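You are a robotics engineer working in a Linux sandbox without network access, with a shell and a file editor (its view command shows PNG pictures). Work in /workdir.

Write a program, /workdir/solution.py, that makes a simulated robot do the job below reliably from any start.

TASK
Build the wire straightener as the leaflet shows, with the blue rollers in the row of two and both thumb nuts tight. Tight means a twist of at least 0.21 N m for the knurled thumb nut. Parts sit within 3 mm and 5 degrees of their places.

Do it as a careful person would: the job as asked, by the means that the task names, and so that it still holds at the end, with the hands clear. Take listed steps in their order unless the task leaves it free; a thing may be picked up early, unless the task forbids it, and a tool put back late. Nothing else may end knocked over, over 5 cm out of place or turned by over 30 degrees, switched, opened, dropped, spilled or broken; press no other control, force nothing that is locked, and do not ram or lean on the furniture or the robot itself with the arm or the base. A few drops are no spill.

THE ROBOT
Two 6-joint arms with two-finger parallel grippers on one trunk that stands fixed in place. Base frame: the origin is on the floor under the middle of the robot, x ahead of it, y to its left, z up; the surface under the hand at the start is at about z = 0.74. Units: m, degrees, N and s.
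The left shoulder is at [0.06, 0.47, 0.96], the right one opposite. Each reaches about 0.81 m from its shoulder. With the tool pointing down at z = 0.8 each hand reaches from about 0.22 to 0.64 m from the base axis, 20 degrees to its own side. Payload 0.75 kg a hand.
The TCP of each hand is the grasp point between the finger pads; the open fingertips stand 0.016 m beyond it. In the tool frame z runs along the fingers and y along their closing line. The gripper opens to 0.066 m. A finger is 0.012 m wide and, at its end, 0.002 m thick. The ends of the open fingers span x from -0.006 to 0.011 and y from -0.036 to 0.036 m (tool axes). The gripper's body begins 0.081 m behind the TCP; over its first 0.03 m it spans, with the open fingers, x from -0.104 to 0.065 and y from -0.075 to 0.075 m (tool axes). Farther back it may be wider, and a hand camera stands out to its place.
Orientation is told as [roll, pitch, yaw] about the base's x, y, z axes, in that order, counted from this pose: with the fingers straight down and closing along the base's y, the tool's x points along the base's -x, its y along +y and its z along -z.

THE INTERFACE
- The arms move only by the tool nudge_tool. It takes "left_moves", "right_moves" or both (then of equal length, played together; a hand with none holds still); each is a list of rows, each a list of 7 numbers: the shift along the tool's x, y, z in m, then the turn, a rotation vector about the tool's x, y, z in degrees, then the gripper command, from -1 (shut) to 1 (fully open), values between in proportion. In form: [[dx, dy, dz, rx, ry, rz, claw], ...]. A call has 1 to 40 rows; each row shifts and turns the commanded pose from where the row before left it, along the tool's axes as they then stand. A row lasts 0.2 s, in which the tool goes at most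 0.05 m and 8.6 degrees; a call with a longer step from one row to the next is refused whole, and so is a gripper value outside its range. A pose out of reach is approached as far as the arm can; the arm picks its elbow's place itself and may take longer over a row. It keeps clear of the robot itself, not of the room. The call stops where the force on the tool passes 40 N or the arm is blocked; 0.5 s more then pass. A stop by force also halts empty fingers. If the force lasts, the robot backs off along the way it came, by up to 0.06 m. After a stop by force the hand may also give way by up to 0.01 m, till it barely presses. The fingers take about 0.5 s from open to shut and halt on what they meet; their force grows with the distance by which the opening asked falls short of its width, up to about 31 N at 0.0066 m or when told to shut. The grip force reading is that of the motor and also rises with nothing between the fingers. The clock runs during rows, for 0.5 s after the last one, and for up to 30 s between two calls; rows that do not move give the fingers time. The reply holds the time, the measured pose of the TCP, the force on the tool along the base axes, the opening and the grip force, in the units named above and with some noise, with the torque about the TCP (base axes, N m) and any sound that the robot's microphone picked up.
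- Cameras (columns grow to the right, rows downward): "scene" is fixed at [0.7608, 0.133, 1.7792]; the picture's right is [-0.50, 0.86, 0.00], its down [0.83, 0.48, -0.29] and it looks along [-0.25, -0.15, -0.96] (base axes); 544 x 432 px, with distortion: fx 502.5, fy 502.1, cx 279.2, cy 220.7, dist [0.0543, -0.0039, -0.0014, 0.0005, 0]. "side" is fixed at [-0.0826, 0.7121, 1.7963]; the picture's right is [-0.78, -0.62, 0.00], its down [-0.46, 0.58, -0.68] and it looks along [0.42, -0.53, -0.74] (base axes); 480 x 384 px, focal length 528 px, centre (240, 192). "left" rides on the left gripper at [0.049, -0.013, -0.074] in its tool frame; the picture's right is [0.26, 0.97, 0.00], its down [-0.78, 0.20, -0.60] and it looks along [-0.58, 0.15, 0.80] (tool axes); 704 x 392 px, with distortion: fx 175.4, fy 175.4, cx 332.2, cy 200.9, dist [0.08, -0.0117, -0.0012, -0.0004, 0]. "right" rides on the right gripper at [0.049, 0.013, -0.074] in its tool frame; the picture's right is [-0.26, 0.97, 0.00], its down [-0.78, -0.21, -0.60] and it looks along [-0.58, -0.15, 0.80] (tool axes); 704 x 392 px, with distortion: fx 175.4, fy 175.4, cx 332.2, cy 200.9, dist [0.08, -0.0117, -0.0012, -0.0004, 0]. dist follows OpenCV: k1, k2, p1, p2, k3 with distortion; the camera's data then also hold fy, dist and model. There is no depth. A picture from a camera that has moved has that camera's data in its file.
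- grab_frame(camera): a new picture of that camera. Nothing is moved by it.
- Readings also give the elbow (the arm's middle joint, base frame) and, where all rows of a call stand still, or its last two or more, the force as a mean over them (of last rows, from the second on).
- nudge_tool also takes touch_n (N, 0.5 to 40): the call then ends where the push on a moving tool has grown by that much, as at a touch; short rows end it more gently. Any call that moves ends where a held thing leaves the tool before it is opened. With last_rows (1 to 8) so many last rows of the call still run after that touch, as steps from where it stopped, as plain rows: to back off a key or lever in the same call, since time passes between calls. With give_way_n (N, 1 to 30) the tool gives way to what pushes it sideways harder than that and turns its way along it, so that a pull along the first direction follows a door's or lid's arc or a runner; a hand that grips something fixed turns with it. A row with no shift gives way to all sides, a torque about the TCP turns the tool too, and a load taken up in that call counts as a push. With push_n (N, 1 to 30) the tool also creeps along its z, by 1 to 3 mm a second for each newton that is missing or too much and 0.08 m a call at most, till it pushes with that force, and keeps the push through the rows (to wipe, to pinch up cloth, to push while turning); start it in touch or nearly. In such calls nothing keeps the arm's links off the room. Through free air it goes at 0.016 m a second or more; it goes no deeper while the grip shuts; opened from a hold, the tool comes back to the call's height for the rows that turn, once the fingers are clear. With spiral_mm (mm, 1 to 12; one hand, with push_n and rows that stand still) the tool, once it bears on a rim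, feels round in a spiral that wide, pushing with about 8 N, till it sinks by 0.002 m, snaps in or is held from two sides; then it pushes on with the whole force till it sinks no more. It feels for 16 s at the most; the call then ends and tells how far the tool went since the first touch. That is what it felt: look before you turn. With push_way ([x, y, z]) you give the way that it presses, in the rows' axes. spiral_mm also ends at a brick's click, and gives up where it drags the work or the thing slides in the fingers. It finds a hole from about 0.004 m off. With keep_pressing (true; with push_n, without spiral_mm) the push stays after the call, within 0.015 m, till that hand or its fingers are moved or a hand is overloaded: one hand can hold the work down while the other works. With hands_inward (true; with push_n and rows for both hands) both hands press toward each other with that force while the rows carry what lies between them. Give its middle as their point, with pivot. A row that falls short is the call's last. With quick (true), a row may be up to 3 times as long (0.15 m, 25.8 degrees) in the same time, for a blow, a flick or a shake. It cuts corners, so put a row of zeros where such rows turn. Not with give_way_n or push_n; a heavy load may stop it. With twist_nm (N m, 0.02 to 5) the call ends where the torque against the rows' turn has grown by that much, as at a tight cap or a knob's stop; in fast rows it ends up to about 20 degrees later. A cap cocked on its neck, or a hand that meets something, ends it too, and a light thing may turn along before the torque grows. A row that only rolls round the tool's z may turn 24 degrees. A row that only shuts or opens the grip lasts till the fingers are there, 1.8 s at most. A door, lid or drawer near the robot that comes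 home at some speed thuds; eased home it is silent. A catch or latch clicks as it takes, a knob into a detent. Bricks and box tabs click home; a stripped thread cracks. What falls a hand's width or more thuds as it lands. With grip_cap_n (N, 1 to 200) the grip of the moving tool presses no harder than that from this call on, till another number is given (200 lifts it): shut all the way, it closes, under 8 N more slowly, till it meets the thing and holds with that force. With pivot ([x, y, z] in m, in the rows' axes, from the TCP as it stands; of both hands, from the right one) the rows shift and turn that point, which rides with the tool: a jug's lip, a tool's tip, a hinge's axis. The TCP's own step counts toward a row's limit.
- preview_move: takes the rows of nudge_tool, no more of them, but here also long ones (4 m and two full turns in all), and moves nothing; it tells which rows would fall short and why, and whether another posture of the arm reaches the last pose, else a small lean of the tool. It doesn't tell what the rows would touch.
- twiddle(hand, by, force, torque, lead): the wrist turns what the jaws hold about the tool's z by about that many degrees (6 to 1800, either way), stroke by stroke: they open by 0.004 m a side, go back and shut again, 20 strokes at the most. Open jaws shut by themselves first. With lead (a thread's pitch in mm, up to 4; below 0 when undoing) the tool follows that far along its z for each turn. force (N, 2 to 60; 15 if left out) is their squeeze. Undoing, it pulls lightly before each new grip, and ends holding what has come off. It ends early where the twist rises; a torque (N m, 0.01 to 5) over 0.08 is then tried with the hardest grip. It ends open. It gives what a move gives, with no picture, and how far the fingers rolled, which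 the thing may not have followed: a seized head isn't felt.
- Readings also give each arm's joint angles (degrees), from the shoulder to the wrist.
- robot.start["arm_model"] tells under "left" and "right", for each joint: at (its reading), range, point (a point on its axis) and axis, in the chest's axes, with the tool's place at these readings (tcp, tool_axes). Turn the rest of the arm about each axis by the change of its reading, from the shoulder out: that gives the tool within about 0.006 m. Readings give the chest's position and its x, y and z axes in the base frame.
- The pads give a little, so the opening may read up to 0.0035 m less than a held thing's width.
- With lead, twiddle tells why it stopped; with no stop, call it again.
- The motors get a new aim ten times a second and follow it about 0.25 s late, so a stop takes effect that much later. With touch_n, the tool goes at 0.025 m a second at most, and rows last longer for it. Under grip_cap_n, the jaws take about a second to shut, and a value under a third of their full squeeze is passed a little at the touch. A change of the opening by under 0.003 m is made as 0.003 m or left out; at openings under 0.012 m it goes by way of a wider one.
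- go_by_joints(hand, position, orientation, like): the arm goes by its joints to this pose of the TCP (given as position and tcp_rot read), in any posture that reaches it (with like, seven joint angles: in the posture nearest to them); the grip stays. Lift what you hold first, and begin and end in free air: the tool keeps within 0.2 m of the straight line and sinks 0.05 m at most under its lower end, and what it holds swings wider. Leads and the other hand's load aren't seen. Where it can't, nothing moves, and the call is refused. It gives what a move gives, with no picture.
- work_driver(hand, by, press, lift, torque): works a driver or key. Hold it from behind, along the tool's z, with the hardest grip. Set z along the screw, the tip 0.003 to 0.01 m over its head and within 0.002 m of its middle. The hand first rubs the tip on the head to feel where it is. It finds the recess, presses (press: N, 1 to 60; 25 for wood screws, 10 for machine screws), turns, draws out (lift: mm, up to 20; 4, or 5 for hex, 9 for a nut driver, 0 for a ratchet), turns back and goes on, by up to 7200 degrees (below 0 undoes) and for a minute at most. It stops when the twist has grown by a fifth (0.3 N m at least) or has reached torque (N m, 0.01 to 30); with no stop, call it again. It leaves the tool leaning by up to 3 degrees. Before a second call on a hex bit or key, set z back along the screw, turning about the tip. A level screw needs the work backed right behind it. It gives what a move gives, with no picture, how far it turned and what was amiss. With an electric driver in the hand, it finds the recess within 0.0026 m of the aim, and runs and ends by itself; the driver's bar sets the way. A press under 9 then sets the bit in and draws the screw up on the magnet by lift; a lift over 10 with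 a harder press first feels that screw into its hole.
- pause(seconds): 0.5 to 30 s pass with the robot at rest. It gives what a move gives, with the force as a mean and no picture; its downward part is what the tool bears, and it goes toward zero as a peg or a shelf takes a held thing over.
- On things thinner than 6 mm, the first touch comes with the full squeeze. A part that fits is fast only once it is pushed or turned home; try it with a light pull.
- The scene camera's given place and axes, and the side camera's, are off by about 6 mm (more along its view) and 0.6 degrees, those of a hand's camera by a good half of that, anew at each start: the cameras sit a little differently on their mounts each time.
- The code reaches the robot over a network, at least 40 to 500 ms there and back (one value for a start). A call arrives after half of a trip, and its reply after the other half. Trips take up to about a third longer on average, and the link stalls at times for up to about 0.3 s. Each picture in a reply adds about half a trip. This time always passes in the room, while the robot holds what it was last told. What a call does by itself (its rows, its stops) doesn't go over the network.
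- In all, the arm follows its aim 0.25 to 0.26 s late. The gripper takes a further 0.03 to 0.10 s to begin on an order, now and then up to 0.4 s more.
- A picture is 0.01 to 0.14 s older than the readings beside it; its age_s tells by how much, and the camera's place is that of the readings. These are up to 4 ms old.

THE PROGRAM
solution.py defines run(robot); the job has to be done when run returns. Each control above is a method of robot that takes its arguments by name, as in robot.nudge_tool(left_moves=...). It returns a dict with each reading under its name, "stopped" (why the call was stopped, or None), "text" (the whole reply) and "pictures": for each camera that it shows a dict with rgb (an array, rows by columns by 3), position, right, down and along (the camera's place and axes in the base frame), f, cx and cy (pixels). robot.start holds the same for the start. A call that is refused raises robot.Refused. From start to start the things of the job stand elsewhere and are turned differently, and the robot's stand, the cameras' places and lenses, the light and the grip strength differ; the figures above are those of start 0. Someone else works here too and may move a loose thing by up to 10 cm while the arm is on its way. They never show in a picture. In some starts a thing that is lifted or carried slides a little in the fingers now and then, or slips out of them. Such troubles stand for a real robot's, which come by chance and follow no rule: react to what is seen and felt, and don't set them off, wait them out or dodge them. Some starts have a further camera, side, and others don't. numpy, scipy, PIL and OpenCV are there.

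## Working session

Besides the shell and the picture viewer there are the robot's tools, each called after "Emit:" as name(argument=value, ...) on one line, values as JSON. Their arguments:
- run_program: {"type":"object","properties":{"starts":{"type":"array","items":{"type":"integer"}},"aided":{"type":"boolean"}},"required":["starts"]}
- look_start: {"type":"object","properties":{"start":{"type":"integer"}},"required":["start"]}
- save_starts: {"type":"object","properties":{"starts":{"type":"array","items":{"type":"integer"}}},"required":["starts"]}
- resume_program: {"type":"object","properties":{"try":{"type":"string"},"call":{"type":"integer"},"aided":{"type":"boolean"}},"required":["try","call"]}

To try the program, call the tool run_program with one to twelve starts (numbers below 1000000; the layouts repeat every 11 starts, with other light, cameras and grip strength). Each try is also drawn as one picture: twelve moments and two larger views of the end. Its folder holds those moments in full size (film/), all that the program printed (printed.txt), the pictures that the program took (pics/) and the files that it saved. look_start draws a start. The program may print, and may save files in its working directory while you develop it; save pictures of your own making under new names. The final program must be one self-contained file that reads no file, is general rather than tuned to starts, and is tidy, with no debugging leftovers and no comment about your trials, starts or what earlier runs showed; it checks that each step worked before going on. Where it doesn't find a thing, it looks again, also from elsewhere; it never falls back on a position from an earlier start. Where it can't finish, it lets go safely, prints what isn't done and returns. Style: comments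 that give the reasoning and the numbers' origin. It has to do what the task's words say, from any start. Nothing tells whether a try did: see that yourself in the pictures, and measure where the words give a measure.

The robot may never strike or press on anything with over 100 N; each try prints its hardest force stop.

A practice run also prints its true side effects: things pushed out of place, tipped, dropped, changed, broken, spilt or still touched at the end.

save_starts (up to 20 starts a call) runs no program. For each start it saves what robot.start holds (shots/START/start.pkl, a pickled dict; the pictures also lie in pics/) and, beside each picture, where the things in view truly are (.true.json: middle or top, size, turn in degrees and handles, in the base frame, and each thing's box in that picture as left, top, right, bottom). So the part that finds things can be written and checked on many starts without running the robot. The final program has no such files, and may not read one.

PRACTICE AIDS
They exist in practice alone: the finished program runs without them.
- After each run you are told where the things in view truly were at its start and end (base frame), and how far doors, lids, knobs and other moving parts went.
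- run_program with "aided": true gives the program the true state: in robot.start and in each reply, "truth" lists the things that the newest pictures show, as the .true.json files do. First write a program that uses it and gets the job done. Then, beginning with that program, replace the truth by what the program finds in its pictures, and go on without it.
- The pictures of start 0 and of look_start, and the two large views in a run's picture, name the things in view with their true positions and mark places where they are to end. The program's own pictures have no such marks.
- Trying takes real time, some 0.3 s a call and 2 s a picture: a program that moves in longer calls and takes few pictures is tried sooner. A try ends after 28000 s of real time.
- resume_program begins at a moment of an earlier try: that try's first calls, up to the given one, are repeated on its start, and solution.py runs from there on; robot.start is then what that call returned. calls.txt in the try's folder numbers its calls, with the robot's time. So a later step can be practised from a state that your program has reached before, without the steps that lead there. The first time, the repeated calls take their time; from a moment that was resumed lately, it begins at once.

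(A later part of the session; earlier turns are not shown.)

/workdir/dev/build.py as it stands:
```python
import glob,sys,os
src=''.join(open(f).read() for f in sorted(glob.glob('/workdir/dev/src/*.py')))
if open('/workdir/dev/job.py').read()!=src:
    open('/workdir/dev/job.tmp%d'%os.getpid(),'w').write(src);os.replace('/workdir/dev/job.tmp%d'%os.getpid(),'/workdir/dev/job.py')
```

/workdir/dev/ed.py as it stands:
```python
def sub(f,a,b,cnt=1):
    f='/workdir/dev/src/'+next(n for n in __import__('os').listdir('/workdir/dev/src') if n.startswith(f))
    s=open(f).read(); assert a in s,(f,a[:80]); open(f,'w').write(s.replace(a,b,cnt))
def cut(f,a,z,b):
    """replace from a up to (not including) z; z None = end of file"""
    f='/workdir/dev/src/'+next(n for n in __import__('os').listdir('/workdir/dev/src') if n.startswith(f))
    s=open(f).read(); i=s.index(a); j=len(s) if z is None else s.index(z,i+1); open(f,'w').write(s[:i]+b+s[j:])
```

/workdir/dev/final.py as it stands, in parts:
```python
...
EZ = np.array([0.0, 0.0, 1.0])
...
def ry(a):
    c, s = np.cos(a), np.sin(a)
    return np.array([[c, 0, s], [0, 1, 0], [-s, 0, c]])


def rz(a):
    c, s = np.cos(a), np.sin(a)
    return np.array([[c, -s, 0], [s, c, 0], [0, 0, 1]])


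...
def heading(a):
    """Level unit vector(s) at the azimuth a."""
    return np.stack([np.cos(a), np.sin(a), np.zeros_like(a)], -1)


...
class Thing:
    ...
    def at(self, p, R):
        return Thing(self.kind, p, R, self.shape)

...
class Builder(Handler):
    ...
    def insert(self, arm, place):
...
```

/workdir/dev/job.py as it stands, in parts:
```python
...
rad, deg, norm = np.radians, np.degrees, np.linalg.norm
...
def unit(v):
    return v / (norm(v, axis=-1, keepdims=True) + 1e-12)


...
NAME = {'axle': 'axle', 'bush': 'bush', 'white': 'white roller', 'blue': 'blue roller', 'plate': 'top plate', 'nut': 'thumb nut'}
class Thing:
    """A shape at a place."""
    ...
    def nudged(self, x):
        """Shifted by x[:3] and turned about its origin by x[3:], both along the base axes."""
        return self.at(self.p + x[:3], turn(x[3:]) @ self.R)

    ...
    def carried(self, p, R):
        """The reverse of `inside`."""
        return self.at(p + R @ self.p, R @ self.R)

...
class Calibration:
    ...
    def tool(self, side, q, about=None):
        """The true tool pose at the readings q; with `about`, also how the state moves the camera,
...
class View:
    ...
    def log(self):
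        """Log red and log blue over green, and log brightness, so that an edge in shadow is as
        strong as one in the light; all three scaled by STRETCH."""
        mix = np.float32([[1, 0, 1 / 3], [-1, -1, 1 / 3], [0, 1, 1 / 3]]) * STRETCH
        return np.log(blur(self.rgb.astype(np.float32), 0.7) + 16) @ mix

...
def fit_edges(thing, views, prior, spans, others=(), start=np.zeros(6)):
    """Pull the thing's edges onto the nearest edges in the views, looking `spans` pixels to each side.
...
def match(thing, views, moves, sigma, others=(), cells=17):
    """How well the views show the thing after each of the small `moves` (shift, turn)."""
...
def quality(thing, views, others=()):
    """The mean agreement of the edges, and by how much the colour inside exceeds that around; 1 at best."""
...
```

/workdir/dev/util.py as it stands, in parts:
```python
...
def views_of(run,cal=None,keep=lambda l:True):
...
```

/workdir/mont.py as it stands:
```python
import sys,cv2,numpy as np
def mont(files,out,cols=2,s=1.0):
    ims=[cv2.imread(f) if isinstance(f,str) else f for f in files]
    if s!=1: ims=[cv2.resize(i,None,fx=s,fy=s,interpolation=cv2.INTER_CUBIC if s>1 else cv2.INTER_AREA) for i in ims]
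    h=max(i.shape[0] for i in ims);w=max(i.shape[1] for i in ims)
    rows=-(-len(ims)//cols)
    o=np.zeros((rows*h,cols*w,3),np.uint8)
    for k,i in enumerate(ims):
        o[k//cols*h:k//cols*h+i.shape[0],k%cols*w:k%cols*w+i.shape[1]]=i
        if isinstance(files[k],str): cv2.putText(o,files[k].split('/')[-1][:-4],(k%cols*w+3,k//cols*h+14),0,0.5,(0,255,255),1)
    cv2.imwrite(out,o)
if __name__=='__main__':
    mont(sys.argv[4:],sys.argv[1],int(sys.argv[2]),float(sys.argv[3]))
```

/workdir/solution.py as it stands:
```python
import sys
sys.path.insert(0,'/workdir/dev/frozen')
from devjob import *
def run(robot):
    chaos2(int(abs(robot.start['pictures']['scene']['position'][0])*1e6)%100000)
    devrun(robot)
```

View /workdir/v/u17.png

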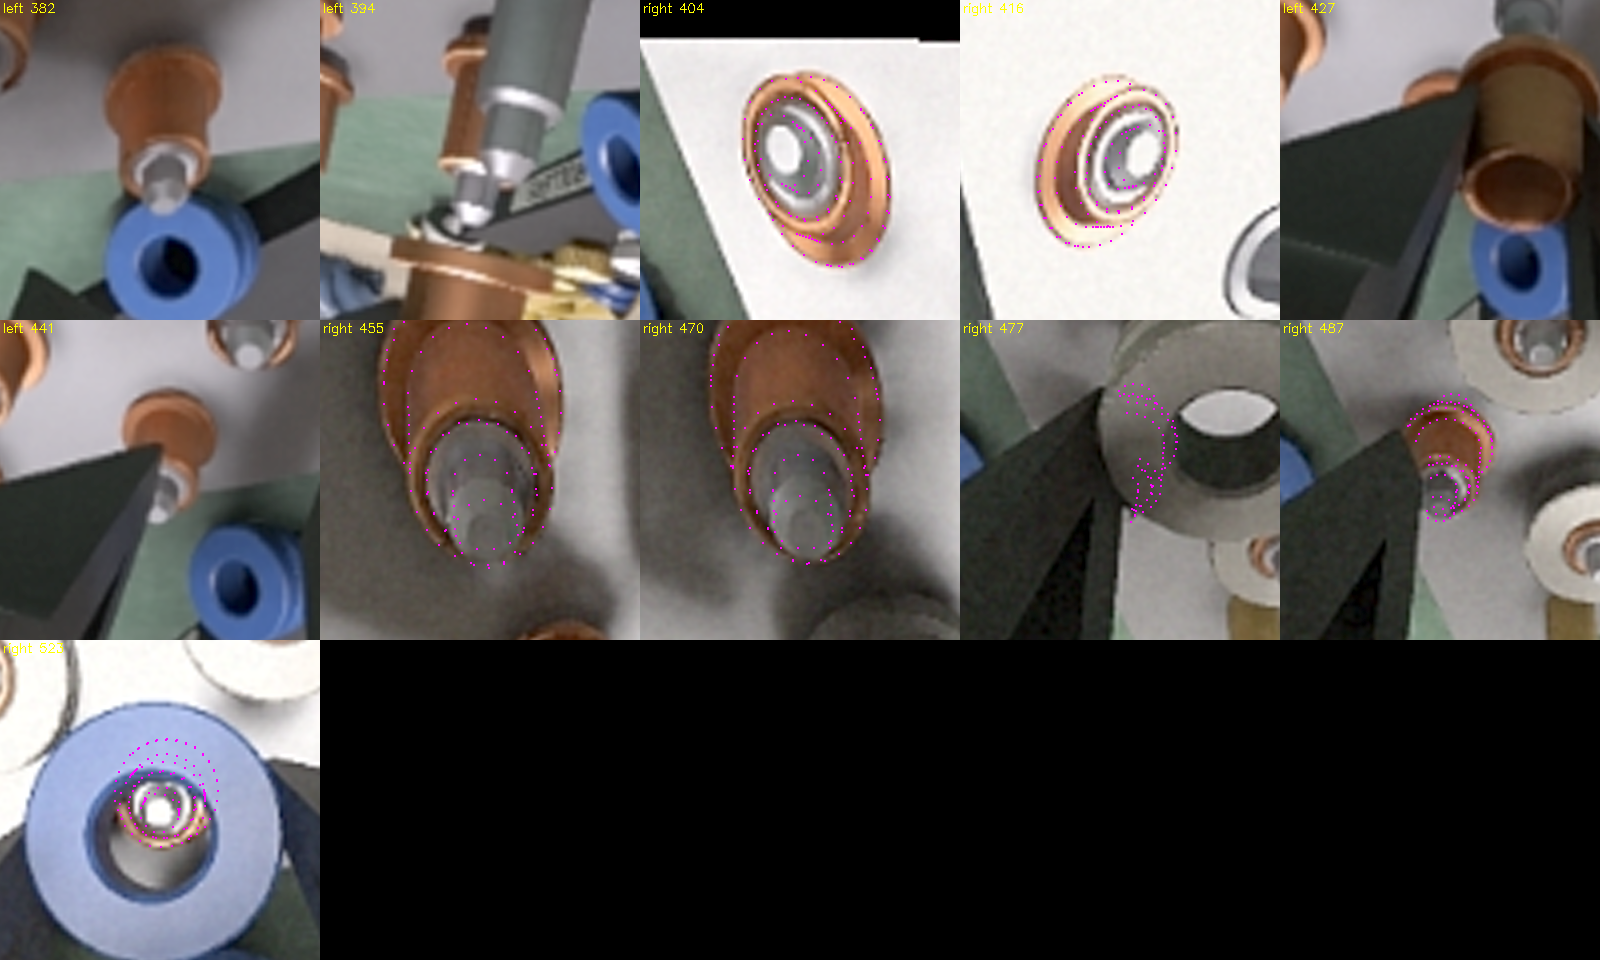

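```bash
cd /workdir/dev; sed -n '/^def fit_edges/,/^def match/p' src/d_vision.py; sed -n 1,75p devjob.py
```

```text
def fit_edges(thing, views, prior, spans, others=(), start=np.zeros(6)):
    """Pull the thing's edges onto the nearest edges in the views, looking `spans` pixels to each side.

    `prior` is the covariance of its pose. Gives the shift and turn, their covariance, and the
    numbers of edge points that were met and that should show.
    """
    x, weight = start.copy(), np.linalg.inv(prior)
    for span in spans:
        now, steps, rows = thing.nudged(x), np.arange(-span - 1, span + 1.01, 0.5), [np.zeros((0, 8))]
        for view in views:
            X, T = visible_edges(now, view, others)
            if len(X) == 0:
                continue
            u, J = view.moves(X, now.p)
            along = np.einsum('nij,nj->ni', J[..., :3], T)
            normal = unit(along[:, ::-1] * [1, -1])
            profile = sample(view.log, u[:, None] + steps[:, None] * normal[:, None])
            slope, t, i = norm(profile[:, 2:] - profile[:, :-2], axis=2), steps[1:-1], np.arange(len(u))
            before, here, after = slope[:, :-2], slope[:, 1:-1], slope[:, 2:]
            peaks = np.minimum(here, 0.25) * (here >= before) * (here >= after) * np.exp(-0.5 * (t[1:-1] / span) ** 2)
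            k = peaks.argmax(1)
            a, b, c = before[i, k], here[i, k], after[i, k]
            offset = t[k + 1] + 0.25 * (a - c) / np.minimum(a - 2 * b + c, -1e-6)
            # An edge counts by its contrast, and only if it runs the way the model's does.
            grain = sample(view.grain, u + offset.clip(-span, span)[:, None] * normal)
            fits = grain[:, 0] * (normal[:, 0] ** 2 - normal[:, 1] ** 2) + grain[:, 1] * 2 * normal.prod(1)
            trust = (peaks[i, k] > 0) * ramp(fits, 0.2, 0.7).clip(0)
            rows.append(np.c_[np.einsum('ni,nij->nj', normal, J), np.where(trust > 0, offset, 0), trust])
        rows = np.concatenate(rows)
        J, offset, trust, step = rows[:, :6], rows[:, 6], rows[:, 7], np.zeros(6)
        for scale in np.geomspace(span, max(span / 4, 0.6), 5):
            w = trust / 0.6 ** 2 / (1 + ((offset - J @ step) / scale) ** 2) ** 2
            H = J.T @ (J * w[:, None]) + weight
            step = np.linalg.solve(H, J.T @ (w * offset) - weight @ x)
        x += step
    return Fit(x, np.linalg.inv(H), (trust * (abs(offset - J @ step) < 1)).sum(), len(offset))


def template(thing, view, others=(), cells=17):
    """Pixels on the thing's edges, on its faces and just around it, how they move with it,
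    the edges' doubled directions and the weights of the colours."""
    X, T = visible_edges(thing, view, others)
    steps = np.linspace(-1, 1, cells) * (thing.shape.radius + 0.004)
    rays = thing.p - view.p + lattice(steps, steps) @ np.linalg.svd((thing.p - view.p)[None])[2][1:]
    depth = thing.depth(view.p, rays)
    faces = depth < np.inf
    halo = (cv2.dilate(np.uint8(faces), np.ones((1 + cells // 12 * 2,) * 2, np.uint8)) > 0) & ~faces
    depth[~faces] = 1
    Y = view.p + rays * depth[..., None]
    own = thing.own(Y)
    for x, y, _, _, r in thing.shape.holes:
        faces &= np.hypot(own[..., 0] - x, own[..., 1] - y) > r
    for other in others:
        clear = other.depth(view.p, rays) > np.where(halo, 0.9, depth)
        faces, halo = faces & clear, halo & clear
    u, J = view.moves(np.r_[X, Y[faces], Y[halo]], thing.p)
    a, b = unit(np.einsum('nij,nj->ni', J[:len(X), :, :3], T)).T
    colours = np.r_[np.ones(faces.sum()), np.full(halo.sum(), -0.5)] * 4 / cells ** 2
    return u, J, np.float32(np.c_[b * b - a * a, -2 * a * b]), np.float32(colours)


def agreement(view, kind, sigma, u, directions):
    """For a template at the pixels u: how well each edge point is met, and the colour's likeness at the others."""
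    seen, count = sample(view.layers(kind, sigma), u), len(directions)
    return np.maximum(seen[..., :count, 0] * directions[:, 0] + seen[..., :count, 1] * directions[:, 1], 0), seen[..., count:, 2]


def match(thing, views, moves, sigma, others=(), cells=17):
import sys,pickle,time
sys.path.insert(0,'/workdir/dev')
import job
from job import *
np.set_printoptions(suppress=True,linewidth=200,precision=1)
LOG=[]
OUT=[None]
def say(*w):
    if OUT[0] is None: return print(*w)
    print(*w,file=OUT[0],flush=True)
class Counted:
    def __init__(s, robot, n=0): s.__dict__.update(robot=robot, n=n, start=robot.start, Refused=robot.Refused, last=robot.start, t=0)
    def __getattr__(s, name):
        def call(**k):
            s.n += 1
            s.last = r = getattr(s.robot, name)(**k)
            s.t = r.get('time_s', s.t)
            if (r.get('stopped') and 'torque grew' not in r['stopped']) or 'out of reach' in r.get('text',''): say('   !!', s.n, r.get('stopped'), extra(r)[:200])
            return r
        return call
def extra(r): return ' | '.join(l for l in r['text'].split('\n') if not l.startswith(('left_', 'right_', 'chest', 'time_s')) and 'joints allow' not in l)
def fmt(w):
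    if isinstance(w,(float,np.floating)): return '%.2f'%w if abs(w)<20 else '%.0f'%w
    return str(w)
def note(self,*w): say('%d t%.0f'%(self.robot.n,self.robot.t),*map(fmt,w))
Workplace.note=note
_look=Arm.look
def look(self):
    v=_look(self);v.n=self.robot.n;v.truth=self.robot.last.get('truth')
    LOG.append(dict(n=v.n,side=self.side,gap=self.gap,truth=v.truth,x=self.cal.x.copy(),held=self.held and (self.held.kind,self.held.p,self.held.R)));return v
Arm.look=look
def _red(self): return (_shape,(next((k for k,s in SHAPES.items() if s is self),None) or self.rounds,))
def _shape(k): return SHAPES[k] if isinstance(k,str) else Shape(k,step=.02)
Shape.__reduce__=_red
def save(name,w):
    r=w.robot;w.robot=None
    for a in w.arms.values(): a.robot=None
    pickle.dump((r.n,w),open(name+'.pkl','wb'));w.robot=r
    for a in w.arms.values(): a.robot=r
    pickle.dump(LOG,open('log.pkl','wb'))
def load(path,robot=None):
    n,w=pickle.load(open(path,'rb'))
    if robot:
        w.robot=Counted(robot,n)
        for a in w.arms.values(): a.robot=w.robot
    return w
def note(self,*w):
    if w[0]=='checkpoint':
        save('cp%d'%self.robot.n,self);say('== cp',self.robot.n,'t%.0f'%self.robot.t,'fitted',len(self.fitted),'cpu %.0f'%time.process_time());return
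    say('%d t%.0f'%(self.robot.n,self.robot.t),*map(fmt,w))
Workplace.note=note
def devrun(robot,resume=None,stop=None):
    import traceback
    OUT[0]=open('notes.txt','w')
    w=load(resume,robot) if resume else Builder(Counted(robot))
    if resume:
        w.__dict__.setdefault('to_check',[])
    if stop:
        op=Builder.open_places
        Builder.open_places=lambda self:[] if len(self.fitted)>=stop else op(self)
    try:
        if not resume: w.survey()
        w.build()
    except (Trouble,Miss,robot.Refused) as e: print('Stopped:',e);say('STOPPED',e,traceback.format_exc()[-600:])
    except Exception as e: print('CRASH',traceback.format_exc()[-500:]);say(traceback.format_exc());save('end',w);return
    w.finish();save('end',w)
MOVES=[]
_learn=Servo.learn
def learn(self,q,ways,error):
    MOVES.append(dict(side=self.side,q=q,ways=ways,error=error,aim=self.aim_for(q,ways),x=self.x.copy(),origin=self.origin));_learn(self,q,ways,error)
Servo.learn=learn
_save=save
def save(name,w): _save(name,w);pickle.dump(MOVES,open('moves.pkl','wb'))
def chaos(seed,P=dict(axle=.15,bush=.15,white=.22,blue=.27,plate=.4,nut=.25)):
    """Practice only: let parts fall on the way to their seats."""
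```

```bash
cd /workdir/dev; nproc; cat > u18.py <<'EOF'
from util import *
import re
from multiprocessing import Pool
def one(run):
    out=[]
    if not os.path.exists(f'/workdir/runs/{run}/log.pkl'): return out
    N=open(f'/workdir/runs/{run}/notes.txt').read().split('\n')
    holds_={}
    for i,l in enumerate(N):
        m=re.match(r'(\d+) t\d+ hold (\S+) \[(.*?)\]',l)
        if m:
            pecks=[]
            for x in N[i+1:]:
                if re.match(r'\d+ t\d+ (hold|seated|plan|aside|MISS)',x): break
                k=re.match(r'\d+ t\d+ peck (\S+) \[(.*?)\] \[(.*?)\]',x)
                if k: pecks.append((float(k[1]),float(k[3].split()[2])))
                k=re.match(r'\d+ t\d+ down \[(.*?)\]',x)
                if k: pecks.append((0,float(k[1].split()[2])))
            if pecks: holds_[int(m[1])]=(float(m[2]),np.array(m[3].split(),float),pecks)
    try: V=views_of(run,None,keep=lambda l:l['n'] in holds_ and l['held'])
    except Exception as e: print(run,e);return out
    for v in V:
        kind,p,R=v.logged['held'];ld=Thing(kind,p,R).carried(*v.tool);ray=unit(ld.p-v.p)
        axes=np.kron(np.eye(2),v.tool[1])
        usual=axes@np.diag(np.r_[.0015,.0006,.001,rad([.7,2,.7])]**2)@axes.T
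        r6=np.r_[ray,0,0,0];prior=usual+.006**2*np.outer(r6,r6)
        best=None
        for d in (0,.004,.008):
            s=ld.nudged(r6*d);x=fit_edges(s,[v],prior,[3,2,2,2]).x;s=s.nudged(x);q=quality(s,[v])[0]
            if best is None or q>best[0]: best=q,(s.p-ld.p)
        out.append((run,v.n,kind,ray[2],holds_[v.n][0],holds_[v.n][1][2],best[0],best[1]@ray*1e3,best[1][2]*1e3,holds_[v.n][2]))
    return out
if __name__=='__main__':
    runs=[os.path.basename(r) for r in sorted(glob.glob('/workdir/runs/0*_start*')) if int(os.path.basename(r)[:3]) in (24,26,27,30,31)]
    R=sum(Pool(4).map(one,runs),[]);pickle.dump(R,open('/workdir/v/u18.pkl','wb'))
    for kind in NAME:
        for above in (True,False):
            S=[r for r in R if r[2]==kind and (r[3]<-.9)==above]
            if S: print(kind,above,len(S),'along ray',np.percentile([r[7] for r in S],[0,2,10,50,90,98,100]),'edges',np.percentile([r[6] for r in S],[2,50])*100)
    for r in R:
        if abs(r[7])>4.2: print(r[0],r[1],r[2],'%.2f %.2f %.1f | %.2f %.1f %.1f'%r[3:9],r[9][:7])
EOF
time python3 u18.py
```

```text
2
axle True 62 along ray [-3.7 -2.9 -0.6  2.6  6.4  8.6 17.2] edges [43.1 56.2]
axle False 230 along ray [-2.7 -1.6 -1.   1.3  4.1  6.9  9.1] edges [36.4 54.1]
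bush True 72 along ray [-7.3 -3.7 -3.  -0.1  3.9  8.7 10.8] edges [50.1 64.1]
bush False 206 along ray [-3.7 -1.7 -0.4  1.2  3.9  7.3 17.7] edges [53.3 76.3]
white True 5 along ray [-1.8 -1.6 -0.9  1.9  4.6  5.8  6.1] edges [66.8 74.7]
white False 157 along ray [-5.4 -0.9  0.8  1.9  3.3  5.  11.7] edges [57.3 68. ]
blue True 48 along ray [-1.6 -1.6 -1.5 -0.5  2.   6.8  7.7] edges [78.2 86.8]
blue False 57 along ray [-1.7 -0.   1.1  2.3  3.9  4.2  5.9] edges [63.3 72.8]
plate True 8 along ray [0.  0.2 0.6 1.5 2.  2.1 2.1] edges [89.2 91.7]
plate False 28 along ray [-0.1 -0.   0.5  1.7  3.1  3.5  3.9] edges [83.4 88.3]
nut False 83 along ray [-6.2 -1.9 -0.7  0.8  1.9  5.3 10.5] edges [62.1 74.8]
024_start33 351 white -0.75 0.58 3.5 | 0.60 4.2 -3.7 [(26.0, 15.6), (17.0, 6.1), (0, -0.7)]
024_start33 386 white -0.74 0.65 2.0 | 0.67 4.6 -3.4 [(26.0, 17.3), (17.0, 7.9), (0, 0.8)]
024_start34 401 axle -0.94 0.62 0.4 | 0.66 4.6 -4.6 [(12.0, 1.2), (0, -0.6)]
024_start34 469 axle -0.96 0.51 0.1 | 0.60 6.5 -6.3 [(12.0, 10.6), (12.0, 2.8), (0, 0.5)]
024_start34 1094 bush -0.62 0.84 1.6 | 0.70 8.8 -6.3 [(29.0, 16.9), (20.0, 10.4), (0, 0.2)]
024_start35 399 bush -0.99 0.59 -0.5 | 0.55 8.7 -8.6 [(29.0, 18.6), (20.0, 19.7), (20.0, 8.5), (0, 0.3)]
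024_start36 244 axle -0.79 0.52 0.1 | 0.55 5.8 -4.4 [(12.0, -0.3), (0, -0.3)]
024_start36 405 bush -0.99 0.63 0.5 | 0.66 5.4 -5.4 [(29.0, 16.9), (20.0, 13.1), (0, 10.9), (0, 5.7), (0, -3.1)]
024_start36 469 white -0.86 0.72 4.3 | 0.75 4.6 -4.9 [(26.0, 14.5), (17.0, 5.0), (0, 0.8)]
024_start37 223 axle -0.76 0.58 0.1 | 0.59 4.9 -3.8 [(12.0, 3.8), (0, -0.3)]
024_start38 227 axle -0.92 0.34 -0.3 | 0.49 8.7 -8.0 [(12.0, 2.7), (0, -1.1)]
024_start39 169 axle -0.44 0.52 1.9 | 0.56 5.0 -2.4 [(12.0, 11.1), (12.0, 7.0), (12.0, 11.1), (12.0, 1.1), (0, -0.7)]
024_start39 202 axle -0.40 0.53 0.4 | 0.57 5.6 -2.3 [(12.0, 2.6), (0, 0.4)]
024_start39 282 bush -0.39 0.68 3.0 | 0.69 5.3 -2.9 [(29.0, 18.8), (20.0, 11.0), (0, -0.1)]
024_start39 336 bush -0.99 0.50 -0.8 | 0.46 8.7 -8.6 [(29.0, 18.7), (20.0, 8.7), (0, -0.3)]
024_start39 422 bush -0.58 0.65 0.3 | 0.68 5.6 -3.6 [(29.0, 18.1), (20.0, 8.2), (0, 0.2)]
024_start40 211 axle -0.64 0.49 2.0 | 0.43 9.1 -6.5 [(12.0, 9.6), (12.0, 3.2), (0, -0.3)]
024_start40 238 axle -0.94 0.44 0.1 | 0.52 5.5 -5.4 [(12.0, 0.3), (0, -1.7)]
024_start40 461 white -0.88 0.63 5.4 | 0.54 11.7 -11.0 [(26.0, 18.0), (17.0, 5.4), (0, -0.4)]
024_start43 230 axle -0.93 0.45 0.1 | 0.49 8.1 -7.9 [(12.0, -0.1), (0, -0.1)]
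024_start43 430 white -0.09 0.60 -3.9 | 0.65 5.9 -1.6 [(26.0, 18.9), (17.0, 19.0), (17.0, 18.8), (17.0, 19.0), (17.0, 18.8), (17.0, 18.8), (17.0, 18.8)]
026_start56 536 white -0.98 0.77 1.8 | 0.78 6.1 -5.8 [(26.0, 18.3), (17.0, 7.4), (0, 1.6), (0, 1.3)]
026_start56 879 nut -0.86 0.77 -3.7 | 0.78 -6.2 5.8 [(11.0, 5.0)]
026_start57 232 axle -0.64 0.50 0.3 | 0.51 7.3 -4.4 [(12.0, 2.7), (0, -1.5)]
026_start57 302 axle -0.78 0.55 1.0 | 0.57 5.3 -4.3 [(12.0, 3.7), (0, -0.8)]
026_start57 344 axle -0.94 0.65 0.1 | 0.65 5.6 -5.7 [(12.0, 2.3), (0, -0.2)]
026_start57 400 bush -0.62 0.82 1.7 | 0.78 7.2 -4.6 [(29.0, 15.8), (20.0, 8.8), (0, 0.9)]
026_start57 447 bush -0.76 0.76 -0.1 | 0.73 5.2 -4.1 [(29.0, 17.4), (20.0, 9.1), (0, 0.1)]
026_start58 163 axle -0.54 0.44 0.1 | 0.48 6.2 -2.7 [(12.0, 4.0), (0, -0.3)]
026_start58 239 axle -0.93 0.66 -0.6 | 0.59 17.2 -16.0 [(12.0, 9.0), (12.0, 2.5), (0, -0.1)]
026_start58 385 bush -0.05 0.54 0.8 | 0.60 4.3 0.5 [(29.0, 19.4), (20.0, 10.9), (0, 1.1)]
026_start60 506 axle -0.93 0.50 0.0 | 0.51 6.8 -6.7 [(12.0, 4.8), (0, 0.5)]
026_start60 640 bush -0.93 0.69 1.2 | 0.65 10.8 -10.0 [(29.0, 19.8), (20.0, 20.2), (20.0, 13.7), (0, 1.8), (0, 1.9), (0, 1.6)]
026_start60 787 blue -0.73 0.67 2.5 | 0.69 4.2 -3.3 [(26.0, 15.5), (17.0, 4.3), (0, -1.3)]
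026_start63 245 axle -0.96 0.62 0.0 | 0.63 5.7 -5.6 [(12.0, 3.0), (0, 0.8)]
026_start64 346 bush -0.61 0.72 1.4 | 0.53 9.5 -7.1 [(29.0, 23.3), (20.0, 19.4), (20.0, 16.5), (20.0, 15.6), (20.0, 15.8), (20.0, 15.6), (20.0, 18.8)]
026_start65 278 axle -0.93 0.60 0.2 | 0.60 5.1 -5.1 [(12.0, 1.6), (0, -0.1)]
026_start65 498 bush -0.62 0.77 1.1 | 0.73 4.8 -3.3 [(29.0, 18.9), (20.0, 9.9), (0, 0.4)]
026_start67 190 axle -0.93 0.49 0.2 | 0.51 6.6 -6.1 [(12.0, 3.0), (0, -1.8)]
026_start67 222 axle -0.94 0.52 -0.1 | 0.53 5.9 -5.7 [(12.0, 2.2), (0, -1.7)]
026_start67 653 nut -0.87 0.70 -0.3 | 0.46 10.5 -8.5 [(11.0, 6.2)]
027_start68 304 axle -0.77 0.56 0.7 | 0.58 5.0 -3.6 [(12.0, 2.9), (0, -1.2)]
027_start68 375 axle -0.77 0.56 -0.6 | 0.56 7.3 -6.1 [(12.0, 0.6), (0, -0.7)]
027_start69 148 axle -0.48 0.41 -0.2 | 0.46 5.9 -2.9 [(12.0, 5.3), (0, 0.9)]
027_start70 422 bush -0.79 0.74 0.3 | 0.74 5.0 -4.1 [(29.0, 18.9), (20.0, 9.3), (0, -0.2)]
027_start70 487 bush -0.10 0.55 0.4 | 0.56 4.7 0.1 [(29.0, 19.0), (20.0, 9.9), (0, -0.2)]
027_start72 520 bush -0.11 0.68 -0.3 | 0.56 5.1 -0.6 [(29.0, 21.2), (20.0, 21.6), (20.0, 21.2), (20.0, 21.1), (20.0, 21.4), (20.0, 19.9), (20.0, 21.4)]
027_start73 150 axle -0.45 0.56 1.2 | 0.36 4.4 -2.3 [(12.0, 3.8), (0, -0.1)]
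027_start74 155 axle -0.51 0.60 0.5 | 0.61 4.4 -2.9 [(12.0, 0.2), (0, -0.7)]
027_start74 548 blue -0.99 0.84 2.6 | 0.84 6.8 -6.6 [(26.0, 16.5), (17.0, 8.3), (0, 0.4)]
027_start76 428 white -0.10 0.66 -2.1 | 0.68 -5.4 -0.6 [(26.0, 18.9), (17.0, 18.8), (17.0, 18.4), (17.0, 19.1), (17.0, 18.8), (17.0, 18.5), (17.0, 19.4)]
027_start76 780 nut -0.85 0.76 0.8 | 0.63 5.9 -5.7 [(11.0, 8.6)]
027_start78 290 bush -0.44 0.71 2.0 | 0.61 7.5 -4.4 [(29.0, 22.3), (20.0, 19.2), (20.0, 20.0), (20.0, 19.2), (20.0, 18.2), (20.0, 18.2), (20.0, 19.6)]
027_start78 385 bush -0.98 0.57 0.5 | 0.50 4.5 -4.4 [(29.0, 17.6), (20.0, 8.1), (0, -0.2)]
027_start78 465 bush -0.98 0.58 2.1 | 0.62 -7.3 7.2 [(29.0, 20.2), (20.0, 11.9), (0, 0.3)]
027_start79 242 axle -0.63 0.52 0.1 | 0.53 5.6 -3.9 [(12.0, 8.4), (12.0, 4.8), (0, 0.6)]
030_start82 230 axle -0.94 0.50 -0.1 | 0.54 4.4 -4.3 [(12.0, 10.4), (12.0, 10.6), (12.0, 9.3), (12.0, 8.6), (12.0, 9.8), (12.0, 5.2), (0, 2.4)]
030_start82 508 white -0.87 0.77 2.1 | 0.67 5.1 -4.8 [(26.0, 15.4), (17.0, 6.1), (0, -0.4)]
030_start83 162 axle -0.63 0.49 0.0 | 0.48 6.1 -4.2 [(12.0, 3.4), (0, -0.3)]
030_start83 180 axle -0.64 0.50 -0.9 | 0.48 7.8 -5.0 [(12.0, 0.4), (0, 0.5)]
030_start85 186 axle -0.63 0.49 1.2 | 0.37 7.2 -5.4 [(12.0, 0.4), (0, 0.8)]
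030_start87 227 axle -0.63 0.56 0.5 | 0.54 6.5 -3.2 [(12.0, 2.5), (0, -0.8)]
030_start88 490 white -0.86 0.69 1.2 | 0.63 5.1 -4.6 [(26.0, 14.7), (17.0, 4.6), (0, -1.1)]
030_start88 829 nut -0.86 0.77 0.6 | 0.66 5.0 -4.6 [(11.0, 9.2)]
030_start90 381 bush -0.78 0.82 -0.2 | 0.80 4.6 -4.1 [(29.0, 20.3), (20.0, 17.7), (20.0, 15.4), (20.0, 14.6), (0, 11.6), (0, 9.6), (0, 7.5)]
030_start91 130 axle -0.51 0.46 -0.3 | 0.48 5.5 -3.7 [(12.0, 2.9), (0, 0.4)]
030_start91 146 axle -0.51 0.50 0.4 | 0.50 6.7 -3.7 [(12.0, 1.3), (0, -0.0)]
031_start85 313 bush -0.99 0.49 -1.0 | 0.50 8.3 -8.2 [(29.0, 18.1), (20.0, 19.5), (20.0, 11.2), (0, -0.5)]
031_start85 543 blue -0.12 0.64 1.6 | 0.68 5.9 -1.7 [(26.0, 17.3), (17.0, 17.2), (17.0, 17.1), (17.0, 7.1), (0, 0.1)]
031_start89 290 bush -0.99 0.57 -1.2 | 0.54 8.6 -8.5 [(29.0, 20.5), (20.0, 19.2), (20.0, 20.5), (20.0, 11.3), (0, 1.1)]
031_start91 130 axle -0.51 0.44 -0.2 | 0.46 6.6 -3.6 [(12.0, 3.8), (0, 0.3)]
031_start91 148 axle -0.50 0.48 -0.4 | 0.48 5.7 -2.6 [(12.0, 0.8), (0, 0.3)]
031_start91 308 bush -0.48 0.73 -1.0 | 0.74 4.4 -2.8 [(29.0, 21.9), (20.0, 20.8), (20.0, 12.4), (0, 1.9), (0, 1.4)]
031_start92 437 bush -0.76 0.79 0.3 | 0.78 6.0 -4.0 [(29.0, 16.8), (20.0, 9.0), (0, -0.1)]
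031_start92 497 bush -0.00 0.53 -0.0 | 0.53 7.3 -0.2 [(29.0, 17.9), (20.0, 9.3), (0, 2.2), (0, -0.8)]
031_start93 329 axle -0.95 0.55 -0.1 | 0.53 8.2 -8.2 [(12.0, 1.7), (0, 1.1)]
031_start94 601 blue -0.98 0.83 3.4 | 0.89 7.7 -7.7 [(26.0, 13.0), (17.0, 4.9), (0, 3.0), (0, 2.1), (0, 1.7)]
031_start96 338 bush -0.01 0.61 -2.2 | 0.57 17.7 -1.9 [(29.0, 19.1), (20.0, 10.1), (0, 0.2)]
real	0m26.241s
user	0m49.065s
sys	0m0.826s
```

```bash
cd /workdir/dev; diff -r old/src_031 src | grep '^[<>]' | cut -c1-160; python3 make.py; head -40 final.py; awk 'length>130' final.py | wc -l; wc -l final.py
```

```text
< def awkwardness(middle, axis):
<     """Three measures of a base's place: all 0 where the right hand reaches its posts upright, the
<     left one its holes at a slight lean, and it is off the robot's platform; above 1 that is in doubt."""
> def awkwardness(middle, axis, left_needed):
>     """Three measures of a base's place: all 0 where the right hand reaches its posts upright, the left one
>     (if needed) its holes at a slight lean, and it is off the robot's platform; above 1 that is in doubt."""
<     return np.maximum([(farthest('right', 0.094) - 0.54) / 0.038, (farthest('left', 0.056) - 0.62) / 0.08,
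>     return np.maximum([(farthest('right', 0.094) - 0.54) / 0.038, (farthest('left', 0.056) - 0.62) / 0.08 * left_needed,
<         self.doubted = []               # where a part did not show just before a grasp
>         self.balked = []                # where a grasp was given up after the last look before it
> 
>     @property
>     def left_needed(self):
>         """The axles and bushes lie on the left, all the later parts on the right."""
>         return self.left_to_fit('bush') > 0
>     def balked_before(self, part):
>         """Tells whether a grasp was given up at this spot already, and keeps the spot in mind."""
>         self.balked.append(part.p)
>         return any(norm(part.p - p) < 0.004 for p in self.balked[:-1])
> 
<             if all(norm(part.p - p) > 0.004 for p in self.doubted):
<                 self.doubted.append(part.p)
>             if not self.balked_before(part):
>         if pose.cost == np.inf and self.balked_before(part):
>             # Then the shift is the arm's own error, which holds for the part's neighbours too.
>             pose = plan.stance._replace(p=plan.stance.p + np.maximum(seen.p - part.p, [-1, -1, 0]))
<         goals = lattice(np.arange(0.285, 0.48, 0.015), np.arange(-0.2, 0.08, 0.015), [DECK]).reshape(-1, 1, 1, 3)
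>         goals = lattice(np.arange(0.285, 0.48, 0.015), np.arange(-0.32, 0.08, 0.015), [DECK]).reshape(-1, 1, 1, 3)
<             costs = 4 * (awkwardness(middles, backs[:, -1]) ** 2).sum(0)
>             costs = 4 * (awkwardness(middles, backs[:, -1], self.left_needed) ** 2).sum(0)
<             costs += np.where((pushed > 0.35) | (ways[..., 0].min(1) < 0.28), np.inf, bent / 2)
>             costs += np.where((pushed > 0.35) | (ways[..., 0].min(1) < min(0.28, post.p[0])), np.inf, bent / 2)
<         if best[0] < np.inf: self.note('tow', best[0], best[1].side, best[3][0] * 1e3, best[3][-1] * 1e3, best[4][-1].p * 1e3, deg(azimuth(best[4][-1].R[:, 0]
>         if best[0] < np.inf: self.note('tow', best[0], best[1].side, best[3][0] * 1e3, best[3][-1] * 1e3, best[4][-1].p * 1e3, deg(azimuth(best[4][-1].R[:, 0]
<         elif awkwardness(self.base.p, self.base.R[:, 0]).max() > 1:
>         elif awkwardness(self.base.p, self.base.R[:, 0], self.left_needed).max() > 1:
<         if place.kind == 'plate' and norm(load.p - seat.p) < 0.016 and load.R[:, 0] @ seat.R[:, 0] > 0:
<             # It hangs on a stud already and would jam there if it were lifted, so it is only swung round.
<             return seat, rz(azimuth(seat.R[:, 0]) - azimuth(load.R[:, 0])) @ arm.pose[1]
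>         if norm(load.p - seat.p) < 0.016:
>             # It hangs on a stud or an axle already and would jam there if it were lifted, so it is only swung into line.
>             if place.kind == 'plate' and load.R[:, 0] @ seat.R[:, 0] > 0:
>                 return seat, rz(azimuth(seat.R[:, 0]) - azimuth(load.R[:, 0])) @ arm.pose[1]
>             if place.kind in SYMMETRIC:
>                 return seat, turn_onto(load.R[:, 2], EZ) @ arm.pose[1]
>                 arm.unload()            # lifted under a sideways strain, it could take the axle along
>         if place.kind in SYMMETRIC and len(views) > 1 and quality(part, views, others)[0] < 0.5:
>             # A roller that falls on its axle may hang there cocked: by 30 degrees, 13 mm high and 4 mm to its low side.
>             cocked = [seat.at(seat.p + 0.013 * EZ + 0.004 * heading(way), rz(way) @ ry(rad(30))) for way in rad(range(0, 360, 30))]
>             part = max(cocked, key=lambda part: match(part, views, 2 * moves, 1.5, others).max())
>             part = part.nudged(fit_edges(part, views, spread(0.002, 0.002, 6, 6), [3, 3, 2, 2], others).x)
<             if part.score > enough + 0.05 and (high < 0.004 or place.kind == 'nut'):
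>             if part.score > enough + 0.05 and (-0.0025 < high < 0.004 or place.kind == 'nut'):
<                     self.check_place(part)
>                     if not self.check_place(part) and part.kind == 'bush':
>                         self.to_check.append(part)
once only: []
undefined: set()
2334 lines; over 130 columns: 1
"""Builds the wire straightener from its leaflet.

1. Survey. A fixed camera gives the rough places of the base, the plate, the trays and the leaflet.
   Each hand then looks at the base from several sides, which tells where the hand truly is (the
   readings are some millimetres and degrees off), and over its half of the table for the parts.
   Every thing is found by fitting its model's edges and colour to the pictures.
2. The base is towed by a post to where both hands can stand over it.
3. The leaflet's steps: five axles, five bushes, three white and two blue rollers, the red plate and
   the two thumb nuts. A part is looked at again just before the grasp, measured in the fingers in the
   same picture as the base, felt down onto its seat, and counted only once it is seen there. A part
   that lies badly is first stood up on the table.
4. Each nut is run down, has to pass a twist test, and is then turned until the pads slip.

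Whatever goes wrong (a part slides, falls or has been moved) leads to a new look and a new plan.
Lengths are in metres and angles in radians, unless a name or comment says degrees.
"""
import itertools
from collections import namedtuple
from functools import cached_property, lru_cache

import cv2
import numpy as np
from scipy.spatial.transform import Rotation

cv2.setNumThreads(1)
EZ = np.array([0.0, 0.0, 1.0])
rad, deg, norm = np.radians, np.degrees, np.linalg.norm


# ============================================================================ geometry

def rx(a):
    c, s = np.cos(a), np.sin(a)
    return np.array([[1, 0, 0], [0, c, -s], [0, s, c]])


def ry(a):
    c, s = np.cos(a), np.sin(a)
    return np.array([[c, 0, s], [0, 1, 0], [-s, 0, c]])

1
2333 final.py
```

```bash
cd /workdir/dev; python3 - <<'EOF'
from ed import *
sub('h',"""            cocked = [seat.at(seat.p + 0.013 * EZ + 0.004 * heading(way), rz(way) @ ry(rad(30))) for way in rad(range(0, 360, 30))]
""","""            cocked = [seat.at(seat.p + 0.013 * EZ + 0.004 * heading(way), rz(way) @ ry(rad(30)))
                      for way in rad(np.arange(0, 360, 30))]
""")
EOF
python3 make.py; cp final.py /workdir/solution.py; cp final.py old/final_032.py; python3 -c "
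import sys; sys.path.insert(0,'/workdir'); import solution; print(solution.run)"; grep -n 'note\|# dev\|open(\|pickle\|truth' /workdir/solution.py; python3 u15.py | head -8
```

```text
once only: []
undefined: set()
2335 lines; over 130 columns: 0
<function run at 0x7fb3528f1440>
031_start82 546 3
    seated white [-1.9 -3.4 13. ] 31 0.74 0.17
 plan 0.0985147360281399 right True -20.0 ['white']
 dist 13.55077853744077 lean 10.981792301182155 19.99999999993979 0.0005123548090814522 0.007062985548947666
031_start95 498 3
    seated white [-1.5 -2.8 12.5] 34 0.68 0.12
 plan 0.2263740688058719 right True -20.0 ['white']
 dist 12.880040384425056 lean 14.443932390090986 19.999999999940048 0.6348560146661978 0.007551759056557054
```

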